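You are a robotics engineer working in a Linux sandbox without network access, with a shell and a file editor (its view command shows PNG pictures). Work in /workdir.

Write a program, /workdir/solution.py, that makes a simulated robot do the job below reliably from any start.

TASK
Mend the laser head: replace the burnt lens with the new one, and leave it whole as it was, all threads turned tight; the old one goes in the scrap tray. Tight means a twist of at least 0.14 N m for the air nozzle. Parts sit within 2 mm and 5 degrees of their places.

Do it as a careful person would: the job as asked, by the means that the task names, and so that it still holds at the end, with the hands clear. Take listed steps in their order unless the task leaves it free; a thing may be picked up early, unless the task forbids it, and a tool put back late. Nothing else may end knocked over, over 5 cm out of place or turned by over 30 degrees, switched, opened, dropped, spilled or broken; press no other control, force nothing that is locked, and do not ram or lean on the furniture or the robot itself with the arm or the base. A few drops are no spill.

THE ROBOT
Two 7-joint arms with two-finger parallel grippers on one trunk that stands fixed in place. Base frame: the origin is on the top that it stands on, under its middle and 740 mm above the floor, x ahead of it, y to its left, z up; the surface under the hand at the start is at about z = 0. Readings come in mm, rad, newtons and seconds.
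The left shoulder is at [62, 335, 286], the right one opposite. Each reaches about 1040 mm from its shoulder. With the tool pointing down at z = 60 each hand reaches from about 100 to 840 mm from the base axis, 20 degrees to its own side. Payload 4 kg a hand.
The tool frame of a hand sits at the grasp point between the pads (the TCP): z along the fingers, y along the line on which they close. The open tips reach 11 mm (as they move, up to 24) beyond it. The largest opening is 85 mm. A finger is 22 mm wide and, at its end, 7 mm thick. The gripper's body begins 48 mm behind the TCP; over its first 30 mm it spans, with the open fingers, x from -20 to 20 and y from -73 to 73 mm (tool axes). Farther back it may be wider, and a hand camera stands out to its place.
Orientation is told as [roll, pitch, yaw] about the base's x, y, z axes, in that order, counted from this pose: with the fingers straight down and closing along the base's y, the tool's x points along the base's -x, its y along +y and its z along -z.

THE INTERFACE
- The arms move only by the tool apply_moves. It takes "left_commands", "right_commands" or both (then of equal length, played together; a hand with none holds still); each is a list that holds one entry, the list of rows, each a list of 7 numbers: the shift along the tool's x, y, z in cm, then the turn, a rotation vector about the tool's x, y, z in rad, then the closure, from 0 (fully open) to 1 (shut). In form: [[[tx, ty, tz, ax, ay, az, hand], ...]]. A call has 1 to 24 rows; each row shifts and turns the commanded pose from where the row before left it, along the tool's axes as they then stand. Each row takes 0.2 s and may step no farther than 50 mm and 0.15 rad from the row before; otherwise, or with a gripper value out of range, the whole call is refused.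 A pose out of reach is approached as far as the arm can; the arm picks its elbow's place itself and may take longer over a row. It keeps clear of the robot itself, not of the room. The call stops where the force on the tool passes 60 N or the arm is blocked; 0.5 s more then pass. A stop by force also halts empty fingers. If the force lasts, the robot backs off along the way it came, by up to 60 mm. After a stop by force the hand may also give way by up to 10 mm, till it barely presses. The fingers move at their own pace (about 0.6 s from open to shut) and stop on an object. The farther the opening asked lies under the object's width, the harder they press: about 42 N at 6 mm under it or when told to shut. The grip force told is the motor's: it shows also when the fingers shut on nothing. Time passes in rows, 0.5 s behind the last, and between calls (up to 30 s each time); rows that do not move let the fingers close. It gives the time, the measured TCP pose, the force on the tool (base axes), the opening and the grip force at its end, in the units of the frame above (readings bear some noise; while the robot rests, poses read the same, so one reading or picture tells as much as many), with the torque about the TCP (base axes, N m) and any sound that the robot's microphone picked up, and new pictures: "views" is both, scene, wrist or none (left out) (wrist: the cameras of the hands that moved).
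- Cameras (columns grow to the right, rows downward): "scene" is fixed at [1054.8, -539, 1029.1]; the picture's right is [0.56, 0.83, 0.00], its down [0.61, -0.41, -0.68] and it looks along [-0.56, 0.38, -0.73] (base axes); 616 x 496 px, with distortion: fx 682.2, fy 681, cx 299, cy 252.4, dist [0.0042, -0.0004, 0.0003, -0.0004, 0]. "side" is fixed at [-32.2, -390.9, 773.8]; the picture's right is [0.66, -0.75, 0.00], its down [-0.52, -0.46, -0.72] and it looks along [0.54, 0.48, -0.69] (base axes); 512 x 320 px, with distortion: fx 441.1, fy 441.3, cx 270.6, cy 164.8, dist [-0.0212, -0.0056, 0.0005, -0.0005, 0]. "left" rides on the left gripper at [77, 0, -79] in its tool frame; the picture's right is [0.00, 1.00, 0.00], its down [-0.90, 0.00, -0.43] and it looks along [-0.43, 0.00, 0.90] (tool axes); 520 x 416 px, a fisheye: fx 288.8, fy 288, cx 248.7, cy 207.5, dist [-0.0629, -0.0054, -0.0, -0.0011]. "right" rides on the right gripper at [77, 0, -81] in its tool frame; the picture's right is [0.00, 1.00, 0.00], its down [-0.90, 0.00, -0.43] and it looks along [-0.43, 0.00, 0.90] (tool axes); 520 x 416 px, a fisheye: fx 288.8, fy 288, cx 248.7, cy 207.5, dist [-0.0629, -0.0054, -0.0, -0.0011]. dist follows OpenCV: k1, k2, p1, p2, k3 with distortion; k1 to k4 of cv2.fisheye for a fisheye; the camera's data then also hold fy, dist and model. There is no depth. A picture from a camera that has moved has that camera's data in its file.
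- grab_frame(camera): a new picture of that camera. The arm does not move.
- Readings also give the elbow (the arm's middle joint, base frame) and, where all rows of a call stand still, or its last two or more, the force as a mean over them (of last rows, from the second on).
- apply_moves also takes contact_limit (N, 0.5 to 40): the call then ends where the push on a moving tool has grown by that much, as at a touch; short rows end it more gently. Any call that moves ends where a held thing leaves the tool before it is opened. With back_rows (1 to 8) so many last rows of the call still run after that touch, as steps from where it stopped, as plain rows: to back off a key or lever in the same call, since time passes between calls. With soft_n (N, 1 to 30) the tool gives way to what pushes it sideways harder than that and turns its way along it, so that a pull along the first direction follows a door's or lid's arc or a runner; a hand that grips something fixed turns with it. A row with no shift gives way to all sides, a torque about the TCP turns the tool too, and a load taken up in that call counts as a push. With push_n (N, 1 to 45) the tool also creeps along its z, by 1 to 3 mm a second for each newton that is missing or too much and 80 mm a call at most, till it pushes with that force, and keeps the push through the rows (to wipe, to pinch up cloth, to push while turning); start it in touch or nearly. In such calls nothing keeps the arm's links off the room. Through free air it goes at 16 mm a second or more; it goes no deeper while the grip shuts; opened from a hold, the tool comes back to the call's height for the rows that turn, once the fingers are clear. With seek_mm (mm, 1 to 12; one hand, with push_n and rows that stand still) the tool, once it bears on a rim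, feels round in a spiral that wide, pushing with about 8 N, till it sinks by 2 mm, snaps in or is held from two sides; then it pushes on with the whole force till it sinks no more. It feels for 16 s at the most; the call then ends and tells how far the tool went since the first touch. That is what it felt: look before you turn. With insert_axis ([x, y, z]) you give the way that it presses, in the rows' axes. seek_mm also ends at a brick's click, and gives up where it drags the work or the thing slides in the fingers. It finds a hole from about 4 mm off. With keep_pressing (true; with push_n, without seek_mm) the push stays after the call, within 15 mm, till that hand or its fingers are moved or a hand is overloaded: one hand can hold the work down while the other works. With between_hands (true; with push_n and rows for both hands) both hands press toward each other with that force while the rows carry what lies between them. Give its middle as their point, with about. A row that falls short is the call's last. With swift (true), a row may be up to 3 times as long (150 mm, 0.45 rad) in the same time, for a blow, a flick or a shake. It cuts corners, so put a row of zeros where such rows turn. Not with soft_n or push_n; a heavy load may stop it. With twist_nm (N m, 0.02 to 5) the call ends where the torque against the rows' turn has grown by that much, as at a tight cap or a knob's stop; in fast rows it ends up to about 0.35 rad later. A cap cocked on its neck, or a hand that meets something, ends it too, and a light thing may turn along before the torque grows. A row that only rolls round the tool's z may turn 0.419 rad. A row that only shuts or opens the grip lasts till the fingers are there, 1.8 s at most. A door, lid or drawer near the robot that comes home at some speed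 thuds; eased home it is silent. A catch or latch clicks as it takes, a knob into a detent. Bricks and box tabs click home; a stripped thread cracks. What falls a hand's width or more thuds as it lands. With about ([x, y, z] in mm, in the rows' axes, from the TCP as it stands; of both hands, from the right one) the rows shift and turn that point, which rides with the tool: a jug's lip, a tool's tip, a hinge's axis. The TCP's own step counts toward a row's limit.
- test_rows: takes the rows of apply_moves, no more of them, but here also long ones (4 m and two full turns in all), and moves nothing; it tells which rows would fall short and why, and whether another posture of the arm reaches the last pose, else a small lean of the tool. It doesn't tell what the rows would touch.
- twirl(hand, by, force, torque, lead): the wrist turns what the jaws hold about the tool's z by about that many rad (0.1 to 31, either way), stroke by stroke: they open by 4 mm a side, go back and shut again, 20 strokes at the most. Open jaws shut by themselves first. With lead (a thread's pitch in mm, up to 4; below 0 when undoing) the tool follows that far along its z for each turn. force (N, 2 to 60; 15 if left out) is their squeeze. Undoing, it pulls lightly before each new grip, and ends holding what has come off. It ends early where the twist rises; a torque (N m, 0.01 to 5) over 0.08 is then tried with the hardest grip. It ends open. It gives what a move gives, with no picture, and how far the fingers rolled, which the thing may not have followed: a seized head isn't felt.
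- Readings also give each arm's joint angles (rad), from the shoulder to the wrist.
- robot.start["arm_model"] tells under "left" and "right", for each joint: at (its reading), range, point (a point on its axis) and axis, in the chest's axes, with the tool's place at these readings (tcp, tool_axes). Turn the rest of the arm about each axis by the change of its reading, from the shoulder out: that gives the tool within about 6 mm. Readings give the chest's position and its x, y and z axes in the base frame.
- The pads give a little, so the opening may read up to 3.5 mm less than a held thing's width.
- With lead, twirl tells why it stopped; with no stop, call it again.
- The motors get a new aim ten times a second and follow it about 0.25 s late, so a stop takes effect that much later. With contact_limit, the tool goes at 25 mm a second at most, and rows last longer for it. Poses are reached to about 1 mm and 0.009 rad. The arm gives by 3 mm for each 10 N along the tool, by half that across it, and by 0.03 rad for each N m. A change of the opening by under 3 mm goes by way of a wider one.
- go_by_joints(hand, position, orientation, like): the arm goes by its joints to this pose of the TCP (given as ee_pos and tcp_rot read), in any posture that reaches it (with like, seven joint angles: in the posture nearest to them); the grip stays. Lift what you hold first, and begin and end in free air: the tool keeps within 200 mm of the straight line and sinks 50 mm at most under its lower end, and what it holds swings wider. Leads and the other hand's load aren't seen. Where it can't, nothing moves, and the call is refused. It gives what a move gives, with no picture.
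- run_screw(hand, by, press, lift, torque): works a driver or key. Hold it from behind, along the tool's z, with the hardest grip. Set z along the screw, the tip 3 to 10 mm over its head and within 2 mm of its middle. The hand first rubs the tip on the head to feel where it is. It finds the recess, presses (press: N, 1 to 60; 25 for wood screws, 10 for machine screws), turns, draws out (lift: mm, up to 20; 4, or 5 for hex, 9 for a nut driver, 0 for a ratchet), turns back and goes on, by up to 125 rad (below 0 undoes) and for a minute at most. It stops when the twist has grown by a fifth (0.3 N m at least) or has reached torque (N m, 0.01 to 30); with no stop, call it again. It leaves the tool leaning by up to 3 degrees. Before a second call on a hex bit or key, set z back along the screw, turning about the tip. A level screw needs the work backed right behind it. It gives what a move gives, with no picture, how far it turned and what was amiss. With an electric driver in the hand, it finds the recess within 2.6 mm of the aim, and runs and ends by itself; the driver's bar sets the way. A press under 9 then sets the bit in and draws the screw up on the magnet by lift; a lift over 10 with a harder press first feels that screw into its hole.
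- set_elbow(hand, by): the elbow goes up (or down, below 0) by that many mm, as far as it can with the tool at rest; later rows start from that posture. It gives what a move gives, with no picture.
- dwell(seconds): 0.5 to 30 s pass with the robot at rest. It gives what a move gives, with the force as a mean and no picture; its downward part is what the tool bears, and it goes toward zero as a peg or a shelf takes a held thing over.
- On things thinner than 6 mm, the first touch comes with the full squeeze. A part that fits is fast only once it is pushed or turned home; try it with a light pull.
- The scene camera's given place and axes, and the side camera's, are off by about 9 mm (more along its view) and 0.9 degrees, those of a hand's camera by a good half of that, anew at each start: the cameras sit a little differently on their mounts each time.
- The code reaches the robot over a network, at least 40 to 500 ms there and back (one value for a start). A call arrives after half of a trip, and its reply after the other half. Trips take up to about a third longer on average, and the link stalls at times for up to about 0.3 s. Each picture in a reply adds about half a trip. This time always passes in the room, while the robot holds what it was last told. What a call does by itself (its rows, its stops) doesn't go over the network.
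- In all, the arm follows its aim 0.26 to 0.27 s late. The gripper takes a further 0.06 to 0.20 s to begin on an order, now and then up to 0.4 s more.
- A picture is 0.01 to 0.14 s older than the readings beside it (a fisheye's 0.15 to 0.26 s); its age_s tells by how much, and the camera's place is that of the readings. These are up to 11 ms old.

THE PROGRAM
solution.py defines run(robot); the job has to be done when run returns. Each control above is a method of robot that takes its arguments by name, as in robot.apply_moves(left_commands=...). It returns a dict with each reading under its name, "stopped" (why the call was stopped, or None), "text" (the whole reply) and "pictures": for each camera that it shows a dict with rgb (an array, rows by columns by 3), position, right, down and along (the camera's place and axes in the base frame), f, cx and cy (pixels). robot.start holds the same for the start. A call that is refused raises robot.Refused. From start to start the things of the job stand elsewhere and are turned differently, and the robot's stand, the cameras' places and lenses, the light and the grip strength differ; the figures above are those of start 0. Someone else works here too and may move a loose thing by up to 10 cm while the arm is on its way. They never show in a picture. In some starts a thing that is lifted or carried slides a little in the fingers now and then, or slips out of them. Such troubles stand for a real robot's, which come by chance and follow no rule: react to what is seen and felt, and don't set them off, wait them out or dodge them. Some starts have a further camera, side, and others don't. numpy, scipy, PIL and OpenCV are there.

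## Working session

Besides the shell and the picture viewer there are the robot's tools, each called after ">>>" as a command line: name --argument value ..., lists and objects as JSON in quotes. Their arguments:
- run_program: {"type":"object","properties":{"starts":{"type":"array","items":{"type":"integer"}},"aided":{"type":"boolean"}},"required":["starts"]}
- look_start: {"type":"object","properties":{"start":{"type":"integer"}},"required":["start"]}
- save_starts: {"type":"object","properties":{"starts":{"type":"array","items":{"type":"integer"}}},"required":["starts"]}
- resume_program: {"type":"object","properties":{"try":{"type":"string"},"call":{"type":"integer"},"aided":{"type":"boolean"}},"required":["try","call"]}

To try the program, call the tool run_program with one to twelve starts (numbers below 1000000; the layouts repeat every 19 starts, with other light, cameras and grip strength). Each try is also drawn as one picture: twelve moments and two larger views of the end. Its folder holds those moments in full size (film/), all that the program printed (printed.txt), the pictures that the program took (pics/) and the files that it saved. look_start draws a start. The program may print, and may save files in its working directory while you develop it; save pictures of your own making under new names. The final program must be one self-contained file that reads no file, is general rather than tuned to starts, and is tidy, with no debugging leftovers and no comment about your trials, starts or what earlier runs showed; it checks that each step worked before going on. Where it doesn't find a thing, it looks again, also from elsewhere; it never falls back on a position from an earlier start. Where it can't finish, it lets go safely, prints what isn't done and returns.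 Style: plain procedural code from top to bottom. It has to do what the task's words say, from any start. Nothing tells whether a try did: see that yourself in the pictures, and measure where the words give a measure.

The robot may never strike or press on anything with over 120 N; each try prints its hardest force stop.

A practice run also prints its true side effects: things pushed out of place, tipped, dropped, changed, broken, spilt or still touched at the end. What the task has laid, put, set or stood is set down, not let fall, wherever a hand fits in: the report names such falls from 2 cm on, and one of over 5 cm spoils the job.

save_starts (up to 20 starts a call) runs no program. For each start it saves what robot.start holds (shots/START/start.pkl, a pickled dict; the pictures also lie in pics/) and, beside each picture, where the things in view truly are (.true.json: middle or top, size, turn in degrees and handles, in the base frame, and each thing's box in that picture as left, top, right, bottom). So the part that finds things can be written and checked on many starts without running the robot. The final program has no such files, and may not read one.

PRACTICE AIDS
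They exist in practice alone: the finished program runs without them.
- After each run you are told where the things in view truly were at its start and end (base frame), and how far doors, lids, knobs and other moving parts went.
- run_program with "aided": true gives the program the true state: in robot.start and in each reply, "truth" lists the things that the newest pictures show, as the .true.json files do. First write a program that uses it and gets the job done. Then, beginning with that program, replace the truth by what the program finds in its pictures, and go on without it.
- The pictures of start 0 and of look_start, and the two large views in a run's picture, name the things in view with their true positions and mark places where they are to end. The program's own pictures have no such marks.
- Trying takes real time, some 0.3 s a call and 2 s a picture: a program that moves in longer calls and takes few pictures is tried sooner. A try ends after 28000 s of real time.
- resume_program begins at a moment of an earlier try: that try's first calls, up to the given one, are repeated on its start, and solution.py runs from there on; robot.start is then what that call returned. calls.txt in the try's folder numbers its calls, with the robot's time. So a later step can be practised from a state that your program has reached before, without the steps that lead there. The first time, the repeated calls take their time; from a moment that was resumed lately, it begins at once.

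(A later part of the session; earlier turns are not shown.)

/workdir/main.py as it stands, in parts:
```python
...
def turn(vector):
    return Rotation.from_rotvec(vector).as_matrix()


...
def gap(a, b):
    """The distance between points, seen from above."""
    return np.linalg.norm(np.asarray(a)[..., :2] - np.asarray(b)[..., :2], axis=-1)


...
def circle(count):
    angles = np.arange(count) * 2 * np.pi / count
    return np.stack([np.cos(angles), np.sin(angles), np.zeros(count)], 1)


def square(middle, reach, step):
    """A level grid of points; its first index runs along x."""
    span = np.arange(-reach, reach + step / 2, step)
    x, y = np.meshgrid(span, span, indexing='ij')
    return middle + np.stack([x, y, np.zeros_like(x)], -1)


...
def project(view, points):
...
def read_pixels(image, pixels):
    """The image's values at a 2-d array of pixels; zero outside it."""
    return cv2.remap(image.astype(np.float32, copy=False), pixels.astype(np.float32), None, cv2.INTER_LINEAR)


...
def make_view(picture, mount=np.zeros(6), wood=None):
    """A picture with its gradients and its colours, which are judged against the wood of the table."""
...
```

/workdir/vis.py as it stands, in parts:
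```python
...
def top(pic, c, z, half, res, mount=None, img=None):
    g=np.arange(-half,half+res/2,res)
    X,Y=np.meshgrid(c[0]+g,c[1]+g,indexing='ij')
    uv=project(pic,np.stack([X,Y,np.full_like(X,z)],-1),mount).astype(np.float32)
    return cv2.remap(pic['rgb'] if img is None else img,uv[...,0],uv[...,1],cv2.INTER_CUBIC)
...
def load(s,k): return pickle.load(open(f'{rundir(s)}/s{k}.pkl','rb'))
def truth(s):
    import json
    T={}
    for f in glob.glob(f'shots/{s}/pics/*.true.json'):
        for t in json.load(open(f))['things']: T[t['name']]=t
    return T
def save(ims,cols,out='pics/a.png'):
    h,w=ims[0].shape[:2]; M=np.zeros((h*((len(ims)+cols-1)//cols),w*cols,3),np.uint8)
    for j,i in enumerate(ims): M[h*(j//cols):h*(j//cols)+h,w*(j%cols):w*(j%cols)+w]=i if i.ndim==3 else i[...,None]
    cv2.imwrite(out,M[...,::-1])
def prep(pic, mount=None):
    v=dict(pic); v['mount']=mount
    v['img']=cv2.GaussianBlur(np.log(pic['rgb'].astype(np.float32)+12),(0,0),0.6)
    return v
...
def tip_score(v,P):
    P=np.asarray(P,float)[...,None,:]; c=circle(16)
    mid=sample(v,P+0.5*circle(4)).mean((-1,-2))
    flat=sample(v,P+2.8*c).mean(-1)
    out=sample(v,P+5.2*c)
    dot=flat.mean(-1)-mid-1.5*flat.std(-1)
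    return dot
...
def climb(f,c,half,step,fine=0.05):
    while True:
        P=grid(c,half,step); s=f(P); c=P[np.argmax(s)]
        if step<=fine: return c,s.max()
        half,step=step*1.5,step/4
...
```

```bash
        dbg('  see', part.name, top, 'match', match, pose[:3], 'edge', strength)  #D
        if strength > 6:
            return pose[:3]
        score[gap(points, top) < 25] = 0
    return None


def find_part(part):
    """Look for a part on the table, from elsewhere too; give its rough place and the view that showed it."""
    guess = job.lying.get(part.name, job.head)
    for point, distance in lookouts(guess):
        view = look_at(point, distance)
        top = see_part(view, part, view['pose'][0], 1.2 * view['pose'][0][2])
        if top is not None and gap(top, point) > 40:
            view = look_at(at_height(top, 0.0), 170.0)
            top = see_part(view, part, top, 130.0)
        if top is not None:
            job.lying[part.name] = top
            tray = see_tray(view)
            job.tray = job.tray if tray is None else tray
            return top, view
    raise Stuck(f'the {part.name} was not found')


def find_tray():
    """Look at the tray from straight above, after searching for it if it is not where it was."""
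    for point, distance in lookouts(job.head if job.tray is None else job.tray.mean(0)):
        tray = see_tray(look_at(point, distance))
        if tray is not None and gap(tray.mean(0), point) > 40:
            job.tray = tray
            tray = see_tray(look_at(tray.mean(0), 170.0))
        if tray is not None:
            job.tray = tray
            return
    raise Stuck('the scrap tray was not found')


def is_at(view, part, top, within):
    """Whether a view shows the part upright with its top at this place."""
    pose, strength = fit_part([view], part, [*top, 0, 0], [5, 5, 0, 0.2, 0.2])
    colour, inner, outer, _ = part.marks[0]
    share = sample(view, view[colour], pose[None, :3] + (inner + outer) / 2 * circle(24)[None]).mean()
    dbg('  is_at', part.name, pose[:3] - top, pose[3:], 'edge', strength, 'colour', share)  #D
    return strength > 5 and share > 0.3 and gap(pose, top) < within and np.linalg.norm(pose[3:]) < 0.1


# ---------------------------------------------------------------- handling parts

def holding():
    return job.held is not None and abs(job.now['right_grip_width'] - job.held.width + 1) < 3


def grasp_pose(part, top, tilt=(0, 0, 0), leans=LEANS, without=()):
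    pinch = top - part.pinch * turn(tilt)[:, 2]
    return choose_pose(pinch, np.array([0.0, 0.0, part.pad]), part.opening, leans, 0.0, tilt, (part.name, *without))


def grip(part, top, tilt=(0, 0, 0)):
    """Shut the fingers on a part and note how it lies in them; tell whether it is held."""
    set_opening(part.width - 9)
    position, axes = tool_pose()
    axis = axes.T @ turn(tilt)[:, 2]
    job.held, job.hold_lean = part, np.arctan2(axis[0], -axis[2])
    job.hold_top = axes.T @ (top - position) * [1, 0, 1]
    dbg('  grip', part.name, job.now['right_grip_width'], job.now['right_gripper_force'], 'hold', job.hold_top, job.hold_lean, job.now['right_wrist_force'])  #D
    if not holding():
        let_go()
    return job.held is not None


def let_go(room=None):
    """Take the push off the held part and open the fingers."""
    part, job.held = job.held, None
    if upward_force() > 3:
        rise(min((upward_force() - 1.5) / 3, 4.0))
    set_opening(part.opening if room is None else part.width + room)


def held_top():
    position, axes = tool_pose()
    return position + axes @ job.hold_top


def check_hold():
    """Look at the part in the fingers; if it has slid, note how it lies now and tell so."""
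    view = look()
    position, axes = tool_pose()
    tilt = tilt_of(axes @ turn([0, -job.hold_lean, 0]) @ -UP)
    pose, strength = fit_part([view], job.held, [*held_top(), *tilt[:2]], [6, 6, 6, 0.3, 0.3])
    top = axes.T @ (pose[:3] - position)
    axis = axes.T @ turn([*pose[3:], 0])[:, 2]
    lean = np.arctan2(axis[0], -axis[2])
    dbg('  hold', job.held.name, 'expected', job.hold_top, job.hold_lean, 'diff', top - job.hold_top, lean - job.hold_lean, axis[1], 'edge', strength)  #D
    if np.linalg.norm(top - job.hold_top) < 2.5 and abs(lean - job.hold_lean) < 0.06:
        return False
    job.hold_top, job.hold_lean = top * [1, 0, 1], lean
    return True


def pick_from_table(part):
    """Find a loose part and lift it; tell whether it had stood upright on the bare table."""
    for _ in range(6):
        top, far_view = find_part(part)
        position, axes = grasp_pose(part, top)
        set_opening(part.opening)
        if not travel(position + (part.pinch + part.pad + 8) * UP + (part is NOZZLE) * 20 * UP, axes):
            continue
        view = look()
        pose, strength = fit_part([far_view, view], part, [*top, 0, 0] + np.array([0, 0, 2, 0, 0]), [4, 4, 5, 0.45, 0.45])
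        dbg('  two views', pose, strength)  #D
        if colour_match(view, part, pose[:3], 8.0)[1].max() < 0.1:
            continue
        level = abs(pose[2] - part.height) < 2 and np.linalg.norm(pose[3:]) < 0.1
        if level:
            pose = fit_part([view], part, [*pose[:2], part.height, 0, 0], [3, 3, 0, 0, 0])[0]
        top, tilt = pose[:3], np.array([*pose[3:], 0.0])
        if level:
            position = top - part.pinch * UP - part.pad * axes[:, 2]
        else:
            position, axes = grasp_pose(part, top, tilt)
            travel(position + 35 * UP, axes)
        dbg('  top', top, 'level', level)  #D
        settle(at_height(position, tool_pose()[0][2]), axes, 1.0)
        if not lower_to(position, 5.0, 6.0):
            settle(position, axes, 0.7)
            if grip(part, top, tilt):
                check_hold()  #D
                del job.lying[part.name]
                rise(25.0)
                if holding():
                    return level
                job.lying[part.name] = top
                let_go()
        rise(50.0)
    raise Stuck(f'the {part.name} could not be picked up')


def carry_to(top, above, leans=None, opening=None, without=()):
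    """Bring the held part's top to `above` over a place; give the tool's pose for the place itself."""
    leans = (job.hold_lean,) if leans is None else leans
    position, axes = choose_pose(top, job.hold_top, opening or job.held.opening, leans, job.hold_lean,
                                 without=without, rise=above)
    travel(position + above * UP, axes)
    return position, axes


def dropped():
    """Whether the part has left the fingers; if so, it is to be looked for under the hand."""
    if holding():
        return False
    dbg('DROPPED', job.held.name, tool_pose()[0], job.now['right_grip_width'])  #D
    job.lying[job.held.name] = at_height(held_top(), job.held.height)
    let_go()
    return True


def put_on_table():
    """Stand the held part on a free spot; tell whether it got there."""
    part, taken = job.held, []
    for _ in range(4):
        top = at_height(free_spot(taken), part.height)
        position, axes = carry_to(top, 22.0)
        if dropped():
            return False
        if check_hold():
            position, axes = carry_to(top, 22.0)
        if not lower_to(position + 6 * UP, 5.0):
            lower_to(position - 5 * UP)
        dbg('  set down', held_top() - top, upward_force())  #D
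        if held_top()[2] < top[2] + 6:
            job.lying[part.name] = at_height(held_top(), part.height)
            let_go()
            rise(part.pinch + 35)
            return True
        taken.append(top)
        rise(30.0)
    raise Stuck(f'no free spot was found for the {part.name}')


def take_off_stack(part):
    """Lift the top ring off the stack."""
    top = at_height(job.head, part.seat)
    for _ in range(4):
        position, axes = grasp_pose(part, top, leans=(0.0,), without=('head',))
        set_opening(part.opening)
        travel(position + 35 * UP, axes)
        if not is_at(look(), part, top, 3.0):
            continue
        settle(position + 14 * UP, axes, 1.0)
        if not lower_to(position, 4.0, 6.0):
            settle(position, axes)
            if grip(part, top):
                check_hold()  #D
                rise(8.0, 2.0)
                rise(17.0)
                job.head[2] = part.seat - 12
                return
        rise(35.0)
    raise Stuck(f'the {part.name} could not be taken off')


def put_in_tray():
    """Lay the held burnt lens in the tray; tell whether it got there."""
    find_tray()
    if dropped():
        return False
    top = at_height(job.tray.mean(0), TRAY_FLOOR + job.held.height)
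    position, axes = carry_to(top, 35.0, [job.hold_lean + lean for lean in LEANS], job.held.width + 10)
    if dropped():
        return False
    if not lower_to(position + 10 * UP, 5.0):
        lower_to(position - 8 * UP)
    dbg('  in tray', held_top() - top, upward_force())  #D
    let_go(10.0)
    rise(50.0)
    return True


def put_on_head():
    """Lower the held part into its seat and let go; tell whether it went in."""
    part = job.held
    top = at_height(job.head, part.seat)
    depth = job.head[2] - (part.seat - part.height)
    position, axes = carry_to(top, depth + 18, without=('head',))
    if dropped():
        return False
    if check_hold():
        position, axes = carry_to(top, depth + 18, without=('head',))
    for attempt in range(4):
        settle(position + (depth + 3) * UP, axes)
        dbg('  above', held_top() - top)  #D
        lower_to(position - 3 * UP)
        dbg('  down', held_top() - top, job.now['right_wrist_force'])  #D
        if held_top()[2] > top[2] + 1.5:
            play(still_rows(2), push_n=8, seek_mm=3, insert_axis=[float(v) for v in axes.T @ -UP])
            dbg('  SEEK', held_top() - top, job.now['right_wrist_force'], job.now['text'][-200:])  #D
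        if held_top()[2] < top[2] + 1.5:
            let_go()
            job.head[2] = part.seat
            return True
        move(position + (depth + 10) * UP, step=4.0)
    return False


def fit_part_back(part):
    """Take a part from the table and seat it on the head."""
    for _ in range(6):
        if pick_from_table(part) and put_on_head():
            return
        if job.held is not None:
            put_on_table()
    raise Stuck(f'the {part.name} could not be put on the head')


# ---------------------------------------------------------------- the thread

def twirl(angle, force, torque):
    """Turn the nozzle stroke by stroke; give the angle rolled and whether the twist ended it."""
    reply = note(job.robot.twirl(hand='right', by=angle, force=force, torque=torque,
                                 lead=float(np.sign(angle) * THREAD_PITCH)))
    job.closure = float(np.clip(1 - reply['right_grip_width'] / 85, 0, 1))
    dbg('  twirl', angle, reply.get('fingers rolled'), reply['stopped'], tool_pose()[0], reply['right_grip_width'], reply['right_joint angles'][6])  #D
    return abs(reply.get('fingers rolled', angle)), bool(reply['stopped'])


def centre_on_nozzle(top_height):
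    """Set the open fingers around the nozzle, with the wrist in the middle of its range."""
    position = at_height(job.head, top_height - NOZZLE.pinch)
    axes = upright_axes(position, 0.0)
    set_opening(NOZZLE.opening)
    if gap(tool_pose()[0], position) > 5 or tool_pose()[0][2] > top_height:
        travel(at_height(position, top_height + 40), axes)
        settle(at_height(position, top_height + 25), axes, 1.0)
    else:
        play(rows_through(leg(tool_pose(), (position, axes), wrist_roll(position, axes)[1], 5.0)))
    if lower_to(position, 8.0, 8.0):
        raise Stuck('the fingers did not get around the air nozzle')
    settle(position, axes)


# ---------------------------------------------------------------- the steps

def park_left_arm(head):
    """Swing the left arm outward, upper arm upright, until it leaves room over the head."""
    here = np.array(job.now['left_ee_pos']) - LEFT_SHOULDER
    needed = np.arcsin(np.clip((head[1] + 260 - LEFT_SHOULDER[1]) / 310, -0.3, 0.7))
    bearing = float(max(needed, np.arctan2(here[1], here[0])))
    position = at_height(LEFT_SHOULDER + 310 * np.array([np.cos(bearing), np.sin(bearing), 0]), 450)
    try:
        note(job.robot.go_by_joints(hand='left', position=position.tolist(), orientation=[0.0, 0.0, bearing + 0.7],
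                                    like=[-bearing, 0.0, 0.0, 1.4, 0.0, 1.74, 2.45]))
    except job.robot.Refused as refusal:
        dbg('PARK REFUSED', refusal)  #D
        shift = DOWN.T @ (position - job.now['left_ee_pos']) / 10
        note(job.robot.apply_moves(left_commands=[[[*map(float, shift / 16), 0.0, 0.0, 0.0, 0.0]] * 16]))
    dbg('left', job.now['left_ee_pos'], job.now['left_elbow'], job.now['stopped'])  #D


def view_from(position, roll):
    travel(position, upright_axes(position, roll))
    return look()


def find_head():
    """Find the head, then use the nozzle's tip to learn how the hand camera sits on its mount."""
    views = [make_view(picture) for picture in job.robot.start['pictures'].values()]
    for view in views:
        add_to_map(view)
    for lookout in ([300, -50, 340], [480, -100, 340], [280, 120, 340]):
        for place in head_candidates(views):
            park_left_arm(place)
            high = [view_from(at_height(place, 300), roll) for roll in (1.6, -1.6)]
            job.wood_tone = high[0]['wood tone']
            near = min(head_candidates(high), key=lambda other: gap(other, place))
            dbg('head', place, near)  #D
            if gap(near, place) > 50:
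                continue
            job.head = at_height(near, NOZZLE_TOP)
            low = [view_from(at_height(near, z), roll) for z, roll in ((230, -1.6), (180, -1.6), (180, 0), (180, 1.6))]
            low.append(view_from(tool_pose()[0] - 60 * tool_pose()[1][:, 0], 1.6))
            tip, mount, error = calibrate(low, job.head, 22.0)
            dbg('calibrated', tip, mount[:3], mount[3:] * 1000, error)  #D
            if error < 0.7:
                job.head, job.mount = tip, mount
                survey([dict(view, pose=camera_pose(view, mount)) for view in high + low])
                return
        views.append(view_from(np.array(lookout, float), 0.0))
    raise Stuck('the laser head was not found')


def survey(views):
    """Map the table anew from calibrated views, and note where the tray and the new lens are."""
    job.bare[:] = False
    for view in views:
        add_to_map(view)
    for view in views:
        job.tray = see_tray(view) if job.tray is None else job.tray
        if NEW_LENS.name not in job.lying:
            top = see_part(view, NEW_LENS, job.head, 350.0)
            if top is not None:
                job.lying[NEW_LENS.name] = top
    dbg_map()  #D


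def remove_nozzle():
    """Unscrew the nozzle until a light pull lifts it, and stand it on the table."""
    centre_on_nozzle(NOZZLE_TOP)
    rolled = twirl(-2.0, 30, 1.0)[0]
    thread = 2 * np.pi * THREAD_LENGTH / THREAD_PITCH
    for _ in range(14):
        angle, stopped = twirl(-float(np.clip(thread + 0.5 - rolled, 1.5, 10)), 20, 0.08)
        rolled += angle
        if stopped or rolled > thread:
            top = at_height(job.head, NOZZLE_TOP + THREAD_LENGTH * min(rolled / thread, 1))
            centre_on_nozzle(top[2])
            if not grip(NOZZLE, top):
                raise Stuck('the air nozzle was not between the fingers')
            position = tool_pose()[0]
            check_hold()  #D
            move(position + 8 * UP, step=1.0, contact_limit=6)
            dbg('  pull', tool_pose()[0] - position, job.now['right_wrist_force'], job.now['stopped'])  #D
            if tool_pose()[0][2] > position[2] + 6 and upward_force() > -4:
                move(at_height(position, position[2] + 60), step=5.0)
                job.head[2] = AIR_RING.seat
                put_on_table()
                return
            move(position)
            let_go()
            if rolled < thread - 3:
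                rolled += twirl(-2.0, 30, 1.0)[0]
    raise Stuck('the air nozzle did not come off')


def remove_ring(part):
    take_off_stack(part)
    if not dropped():
        put_on_table()


def scrap_burnt_lens():
    take_off_stack(BURNT_LENS)
    for _ in range(4):
        if not dropped() and put_in_tray():
            return
        pick_from_table(BURNT_LENS)
    raise Stuck('the burnt lens did not get into the tray')


def fit_ring(part):
    fit_part_back(part)
    rise(30.0)
    if not is_at(look(), part, at_height(job.head, part.seat), 2.0):
        raise Stuck(f'the {part.name} does not sit right')


def fit_nozzle():
    """Put the nozzle on, run it down its thread and turn it until the twist shows that it is tight."""
    fit_part_back(NOZZLE)
    centre_on_nozzle(NOZZLE.seat)
    rolled = 0.0
    for _ in range(6):
        angle, stopped = twirl(10.0, 20, 0.06)
        rolled += angle
        if stopped and rolled > 16:
            break
    job.head[2] = NOZZLE_TOP
    centre_on_nozzle(NOZZLE_TOP)
    grip(NOZZLE, job.head)
    for _ in range(40):
        play([[0.0] * 5 + [0.05, job.closure]] + still_rows(1))
        dbg('  tighten', job.now['right_torque'][2], job.now['right_tcp_rot'][2])  #D
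        if job.now['right_torque'][2] > TIGHT_TWIST:
            break
    let_go()
    rise(75.0)
    is_at(look(), NOZZLE, job.head, 2.0)


def clear_hand():
    if job.held is not None:
        put_on_table()
    set_opening(85.0)
    rise(max(240 - tool_pose()[0][2], 0), 30.0)


def run(robot):
    vars(job).update(robot=robot, now=dict(robot.start), closure=0.0, mount=np.zeros(6), wood_tone=None,
                     bare=np.zeros(map_points().shape[:2], bool), head=None, tray=None, lying={}, held=None,
                     parts={part.name: part for part in (NOZZLE, AIR_RING, SPACER, BURNT_LENS, NEW_LENS)})
    steps = [('find the laser head', find_head),
             ('take the air nozzle off', remove_nozzle),
             ('take the air ring off', lambda: remove_ring(AIR_RING)),
             ('take the spacer off', lambda: remove_ring(SPACER)),
             ('put the burnt lens in the scrap tray', scrap_burnt_lens),
             ('fit the new lens', lambda: fit_ring(NEW_LENS)),
             ('fit the spacer', lambda: fit_ring(SPACER)),
             ('fit the air ring', lambda: fit_ring(AIR_RING)),
             ('screw the air nozzle on tight', fit_nozzle)]
    steps = dbg_steps(steps)  #D
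    for number, (_, step) in enumerate(steps):
        try:
            dbg_step(_)  #D
            step()
        except (Stuck, robot.Refused) as trouble:
            print(f'Stopped: {trouble}. Not done:', '; '.join(name for name, _ in steps[number:]))
            break
    else:
        print('The laser head is mended.')
    clear_hand()
E
cat > dev.py <<'E'


# ======== development hooks
import pickle, time, traceback
np.set_printoptions(precision=2, suppress=True, linewidth=200)
RESUME = __RESUME__
_log = []
def dbg(*a):
    s = ' '.join(('%.3f' % x if isinstance(x, (float, np.floating)) else str(x)) for x in a)
    print('%4d %s' % (job.robot.n, s))
def dbg_map():
    im = np.stack([job.bare * 255, (job.to_tall > 0) * 255, job.bare * 255], -1).astype(np.uint8)
    cv2.imwrite('map.png', im[::-1, ::-1])
def dbg_steps(steps):
    if RESUME:
        st = pickle.load(open(RESUME[0], 'rb'))
        job.robot.n = st.pop('n')
        vars(job).update(st)
        job.held = job.parts.get(job.held)
        return steps[RESUME[1]:]
    return steps
def dbg_step(name):
    st = {k: v for k, v in vars(job).items() if k not in ('robot', 'parts', 'now')}
    st['held'] = job.held.name if job.held else None
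    st['n'] = job.robot.n
    pickle.dump(st, open('state_%03d.pkl' % job.robot.n, 'wb'))
    dbg('==', name, 't', job.now['t'], 'real', round(time.time() - job.robot.t0))
class Proxy:
    def __init__(self, robot):
        self.r = robot; self.n = 0; self.start = robot.start; self.Refused = robot.Refused; self.t0 = time.time()
        self.f = open('trace.txt', 'w'); self.last = {}
    def __getattr__(self, name):
        def call(**kw):
            r = getattr(self.r, name)(**kw); self.n += 1
            rows = kw.get('right_commands')
            o = {k: v for k, v in kw.items() if 'commands' not in k}
            if name == 'test_rows': self.f.write('%d test %s\n' % (self.n, r['text'][:150].replace('\n', ' ')))
            elif name == 'grab_frame':
                T = {t['name']: (t['centre'], t.get('tilt')) for t in r.get('truth', [])}
                self.f.write('%d pic %s\n' % (self.n, {k: v for k, v in T.items() if self.last.get(k) != v})); self.last.update(T)
            else:
                self.f.write('%d %s %s %s t %s p %s r %s F %s Tz %s w %s j7 %s %s\n' % (self.n, name[:5], len(rows[0]) if rows else '', o or '', r.get('t'), r.get('right_ee_pos'), r.get('right_tcp_rot'), r.get('right_wrist_force'), r.get('right_torque', [0] * 3)[2], r.get('right_grip_width'), r.get('right_joint angles', [0] * 7)[6], r.get('stopped') or ''))
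                snd = [l for l in r['text'].split('\n') if 'sound' in l.lower() or 'heard' in l.lower()]
                if snd: dbg('SOUND', snd)
                if r.get('stopped') and name == 'apply_moves' and 'contact_limit' not in kw: dbg('STOP', r['stopped'])
            self.f.flush()
            return r
        return call
_run = run
def run(robot):
    p = Proxy(robot)
    try: _run(p)
    except Exception: traceback.print_exc(); print(traceback.format_exc())
    dbg('end t', job.now['t'], 'real', round(time.time() - p.t0))
E
cat > build.py <<'E'
import sys,re
src=open('/workdir/main.py').read()
if sys.argv[1]=='final':
    out=''.join(l for l in src.splitlines(True) if not l.rstrip().endswith('#D'))
else:
    out=src+open('/workdir/dev.py').read().replace('__RESUME__',repr((sys.argv[2],int(sys.argv[3]))) if len(sys.argv)>3 else 'None')
    if sys.argv[1].endswith('.py'): out+=open(sys.argv[1]).read()
compile(out,'solution.py','exec')
open('/workdir/solution.py','w').write(out)
E
cat > t4.py <<'E'
import main as m, numpy as np, time, pickle
from vis import load, truth, save
np.set_printoptions(precision=2,suppress=True,linewidth=200)
m.dbg=lambda *a:print('    ',*[round(float(x),2) if isinstance(x,(float,np.floating)) else x for x in a]) if V else None
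m.dbg_map=lambda:None
import sys; V=len(sys.argv)>1
ims=[]
for s in (map(int,sys.argv[1:]) if V else range(19)):
    T=truth(s); H=np.array(T['air nozzle']['centre']); H[2]=139
    vs=[m.make_view(load(s,0)[0])]; vs+=[m.make_view(load(s,k)[0],wood=vs[0]['wood tone']) for k in range(1,9)]
    t=time.time()
    st=pickle.load(open(f'shots/{s}/start.pkl','rb'))
    c0=m.head_candidates([m.make_view(p) for p in st['pictures'].values()])
    c=m.head_candidates([vs[0],vs[3]])
    tip,mount,err=m.calibrate([vs[i] for i in (3,4,6,7,8)],m.at_height(c[0],139),22.)
    vars(m.job).update(bare=np.zeros(m.map_points().shape[:2],bool),head=tip,tray=None,lying={},held=None)
    m.survey([dict(v,pose=m.camera_pose(v,mount)) for v in [vs[i] for i in (0,3,4,6,7,8)]])
    print(s,m.gap(c0[0],H).round(),m.gap(c[0],H).round(),tip[:2]-H[:2],mount[:3],round(err,2),'lens',m.job.lying.get('new lens',np.zeros(3))[:2]-T['new lens']['centre'][:2],'tray',None if m.job.tray is None else m.job.tray.mean(0)[:2].round(),round(time.time()-t,1))
    im=np.stack([m.job.bare*255,(m.job.to_tall>0)*255,m.job.bare*255],-1).astype(np.uint8)
    for n in 'abc':
        p=m.free_spot(); m.job.lying[n]=m.at_height(p,74 if n=='a' else 17)
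    for n,p in list(m.job.lying.items())+[('h',tip)]:
        i=((p[:2]-m.MAP_MIDDLE[:2]+m.MAP_REACH)/4).astype(int); im[i[0]-3:i[0]+4,i[1]-3:i[1]+4]=(255,0,0) if len(n)==1 and n!='h' else (0,0,255)
    ims.append(im[::-1,::-1])
save(ims,5)
E
python t4.py
```

```text
0 15.0 142.0 [-163.54   91.21] [ -99.24 -102.04 -114.75] 106.58 lens [ -64.55 -106.84] tray [ 532. -183.] 1.8
1 1.0 1.0 [0.08 0.4 ] [ 0.64 -0.97  3.31] 0.04 lens [0.4  1.81] tray [187. -34.] 1.6
2 9.0 2.0 [-3.48 -3.79] [-13.77 -21.84   8.04] 2.82 lens [23.86 31.45] tray None 2.1
3 11.0 2.0 [0.26 0.37] [ 6.18 -0.31  7.13] 0.17 lens [0.96 0.38] tray [236. -85.] 1.8
4 18.0 213.0 [116.74 142.39] [18.02 -2.58 18.94] 0.03 lens [-13.05  22.  ] tray [568. -40.] 2.1
5 17.0 3.0 [0.57 1.75] [ 5.76 -3.92  4.28] 0.65 lens [ 4.3  -3.65] tray [ 188. -140.] 1.8
6 9.0 5.0 [-0.3  0.7] [-0.27  2.16 -0.57] 0.17 lens [-0.6  -1.03] tray [ 134. -170.] 1.8
7 5.0 4.0 [-0.86  1.14] [ 0.68 -6.45  4.82] 0.74 lens [7.74 6.07] tray [263.  -9.] 1.8
8 9.0 5.0 [-0.35  0.32] [ 5.47 -0.77 -1.37] 0.31 lens [4.04 0.12] tray [132.  79.] 1.9
9 12.0 4.0 [-0.07  0.53] [ -0.14  -5.16 -12.94] 0.18 lens [-1.11  0.75] tray [ 184. -137.] 1.7
10 2.0 2.0 [-0.24  0.16] [  0.4   -4.55 -10.64] 0.06 lens [ 2.85 -2.33] tray [237. -87.] 1.9
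11 9.0 221.0 [-178.53  184.59] [-0.02  2.28 -6.98] 0.07 lens [-92.03  59.82] tray None 2.1
12 16.0 179.0 [ 40.29 145.52] [ 24.2   23.23 -18.5 ] 512.97 lens [23.2  41.78] tray [ 859. -111.] 2.0
13 6.0 3.0 [-0.29  0.24] [-17.96 -34.11  21.33] 0.45 lens [169.71  48.27] tray None 2.2
14 6.0 2.0 [-8.14 -7.26] [-15.84 -33.56  17.48] 1.24 lens [49.33 49.2 ] tray None 2.3
15 14.0 1.0 [-0.59 -0.17] [ 0.82  1.58 -5.96] 0.29 lens [ 4.75 -1.2 ] tray [ 741. -115.] 1.8
16 5.0 185.0 [  9.04 175.2 ] [-0.55 -5.83 13.68] 0.04 lens [39.19  8.76] tray [693. -78.] 2.1
17 10.0 2.0 [0.02 0.42] [ 2.51 -0.23 -6.49] 0.14 lens [0.78 2.18] tray [224. -50.] 1.8
18 5.0 3.0 [0.4  0.34] [-1.83 -3.38  7.83] 0.04 lens [1.74 0.13] tray [ 129. -164.] 1.8
```

View /workdir/pics/a.png

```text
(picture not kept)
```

```bash
cd /workdir; cat > t5.py <<'E'
import main as m, numpy as np, time, pickle, cv2
import vis
np.set_printoptions(precision=2,suppress=True,linewidth=200)
def strengths(view,part,poses,n=36):
    axes = m.turn(np.pad(poses[:, 3:], ((0, 0), (0, 1))))
    spokes = np.einsum('nij,kj->nki', axes, m.circle(n)); out=[]
    for radius, depth, near_only in part.edges:
        middle = (poses[:, :3] - depth * axes[:, :, 2])[:, None]
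        pixels = m.project(view, middle + radius * spokes)
        along = np.roll(pixels, 1, 1) - np.roll(pixels, -1, 1)
        along /= np.linalg.norm(along, axis=-1, keepdims=True) + 1e-9
        across = m.read_pixels(view['dx'], pixels) * along[..., 1:] - m.read_pixels(view['dy'], pixels) * along[..., :1]
        out.append(across)
    return out
res={}
for s in range(19):
    H=np.array(vis.truth(s)['air nozzle']['centre']); H[2]=139
    for k in range(0,9):
        pic=vis.load(s,k)[0]; v=m.make_view(pic)
        t=vis.climb(lambda P:vis.tip_score(pv,P),H,14,0.5)[0] if (pv:=vis.prep(pic)) else 0
        P=m.square(H,36,0.6).reshape(-1,3); poses=np.pad(P,((0,0),(0,2)))
        a=strengths(v,m.NOZZLE,poses,16)
        g=[np.linalg.norm(x,axis=-1) for x in a]
        lum=a[0].mean(-1)
        near=m.circle(16)@(v['pose'][0]-H)>0
        S={'tip':vis.tip_score(pv,P),
           'log':np.log1p(g[0]).mean(1)+np.log1p(g[1]).mean(1)+np.log1p(g[2][:,near]).mean(1),
           'sgn':lum.mean(1)-lum.std(1),'nsgn':-lum.mean(1)-lum.std(1)}
        for n,sc in S.items():
            d=m.gap(P,t); res.setdefault(n,[]).append((s,k,sc[d<1.5].max(),sc[d>3].max()))
for n,r in res.items():
    r=np.array(r); bad=r[r[:,2]<=r[:,3]]
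    print(n,len(bad),[(int(a),int(b)) for a,b in bad[:14,:2]],'true min',np.percentile(r[r[:,1]>0,2],[0,5,50]),'false max',np.percentile(r[:,3],[50,95,100]))
E
python t5.py
```

```text
tip 6 [(12, 0), (13, 0), (13, 3), (13, 4), (15, 0), (16, 0)] true min [0.14 0.4  0.66] false max [0.27 0.45 0.79]
log 10 [(4, 4), (4, 6), (7, 1), (7, 4), (7, 7), (9, 3), (12, 4), (13, 0), (14, 4), (18, 0)] true min [6.87 7.33 8.8 ] false max [7.42 8.3  9.04]
sgn 5 [(0, 5), (13, 0), (13, 3), (13, 5), (15, 0)] true min [ 5.54 12.64 21.05] false max [ 9.89 17.88 23.19]
nsgn 171 [(0, 0), (0, 1), (0, 2), (0, 3), (0, 4), (0, 5), (0, 6), (0, 7), (0, 8), (1, 0), (1, 1), (1, 2), (1, 3), (1, 4)] true min [-24.55 -18.8   -9.51] false max [ 8.8  12.99 20.98]
```

```bash
cd /workdir; cat > t6.py <<'E'
from vis import *
ims=[]
for s in (13,0,7,14,12):
    H=np.array(truth(s)['air nozzle']['centre']); H[2]=139
    for k in (0,1,2,3,4,5,6,7,8):
        ims.append(top(load(s,k)[0],H,139,34,0.4))
save(ims,9)
E
python t6.py
```

```text
(no output)
```

View /workdir/pics/a.png

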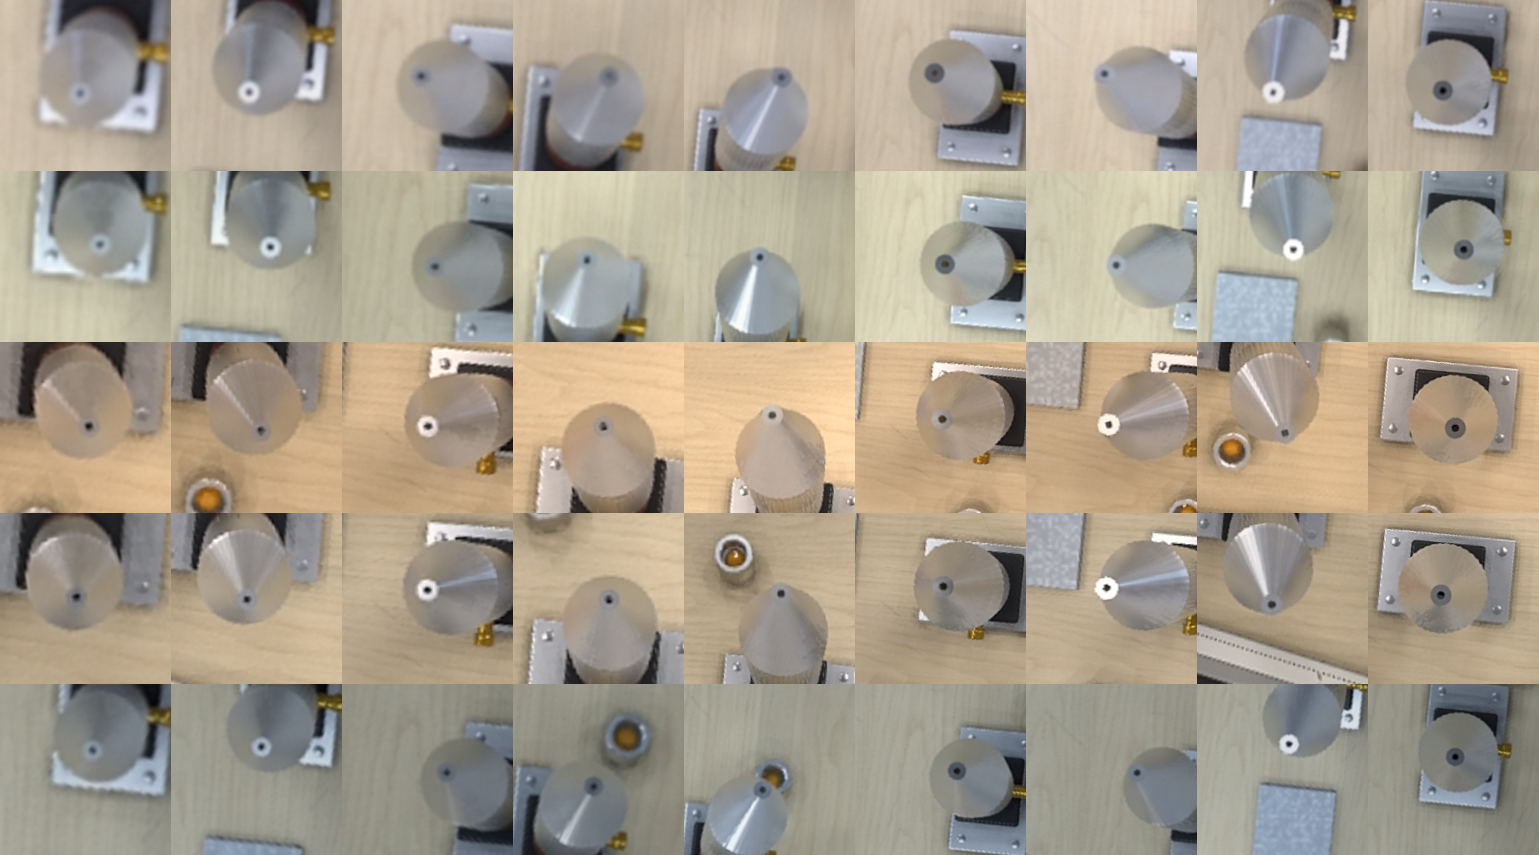

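```bash
cd /workdir; python - <<'E'
s=open('t5.py').read()
a=s.index("        S={"); b=s.index("        for n,sc in S")
s=s[:a]+'''        sg=np.log1p(np.maximum(lum.mean(1)-lum.std(1),0)); sg2=np.log1p(np.maximum(lum,0)).mean(1)
        f=np.log1p(g[1]).mean(1); c=np.log1p(g[2][:,near]).mean(1); ca=np.log1p(g[2]).mean(1)
        # tangential gradient on the flat's edge and on the flat itself
        q=m.read_pixels(np.linalg.norm(v['dx'],axis=-1)+np.linalg.norm(v['dy'],axis=-1),m.project(v,P[:,None]+8*m.circle(12)))
        calm=np.log1p(np.median(q,axis=1))
        S={'a':sg+f+c,'b':2*sg+f+c,'c':2*sg2+f+c,'d':2*sg+f+ca,'e':2*sg+f+ca-calm,'f':sg+f+ca-calm,'g':2*sg2+f+ca-calm,'h':sg2+f+ca-calm}
'''+s[b:]
s=s.replace("'false max',np.percentile(r[:,3],[50,95,100]))","'false max',np.percentile(r[:,3],[50,95,100]),'margin',np.sort((r[:,2]-r[:,3])[r[:,1]>3])[:5])")
open('t5.py','w').write(s)
E
python t5.py
```

```text
a 2 [(4, 6), (7, 4)] true min [6.25 6.74 8.19] false max [6.04 7.22 8.14] margin [-0.13 -0.03  0.18  0.49  0.57]
b 0 [] true min [ 9.05  9.59 11.24] false max [ 8.2   9.85 11.28] margin [0.46 0.79 0.97 1.08 1.21]
c 3 [(4, 6), (13, 0), (13, 3)] true min [ 9.19  9.72 11.35] false max [ 9.15 10.53 11.88] margin [-0.17  0.29  0.37  0.5   0.53]
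d 1 [(13, 0)] true min [ 8.81  9.81 11.08] false max [ 8.05  9.98 11.16] margin [1.45 1.75 1.81 1.95 1.96]
e 0 [] true min [7.41 8.42 9.74] false max [5.94 7.08 7.98] margin [1.52 1.56 2.25 2.39 2.41]
f 0 [] true min [4.87 5.53 6.77] false max [3.8  4.63 5.03] margin [0.8  1.07 1.11 1.48 1.49]
g 0 [] true min [7.55 8.56 9.89] false max [6.87 7.82 8.6 ] margin [1.11 1.11 1.13 1.64 1.88]
h 0 [] true min [5.03 5.64 6.84] false max [4.36 5.04 5.39] margin [0.37 0.59 0.88 0.95 1.26]
```

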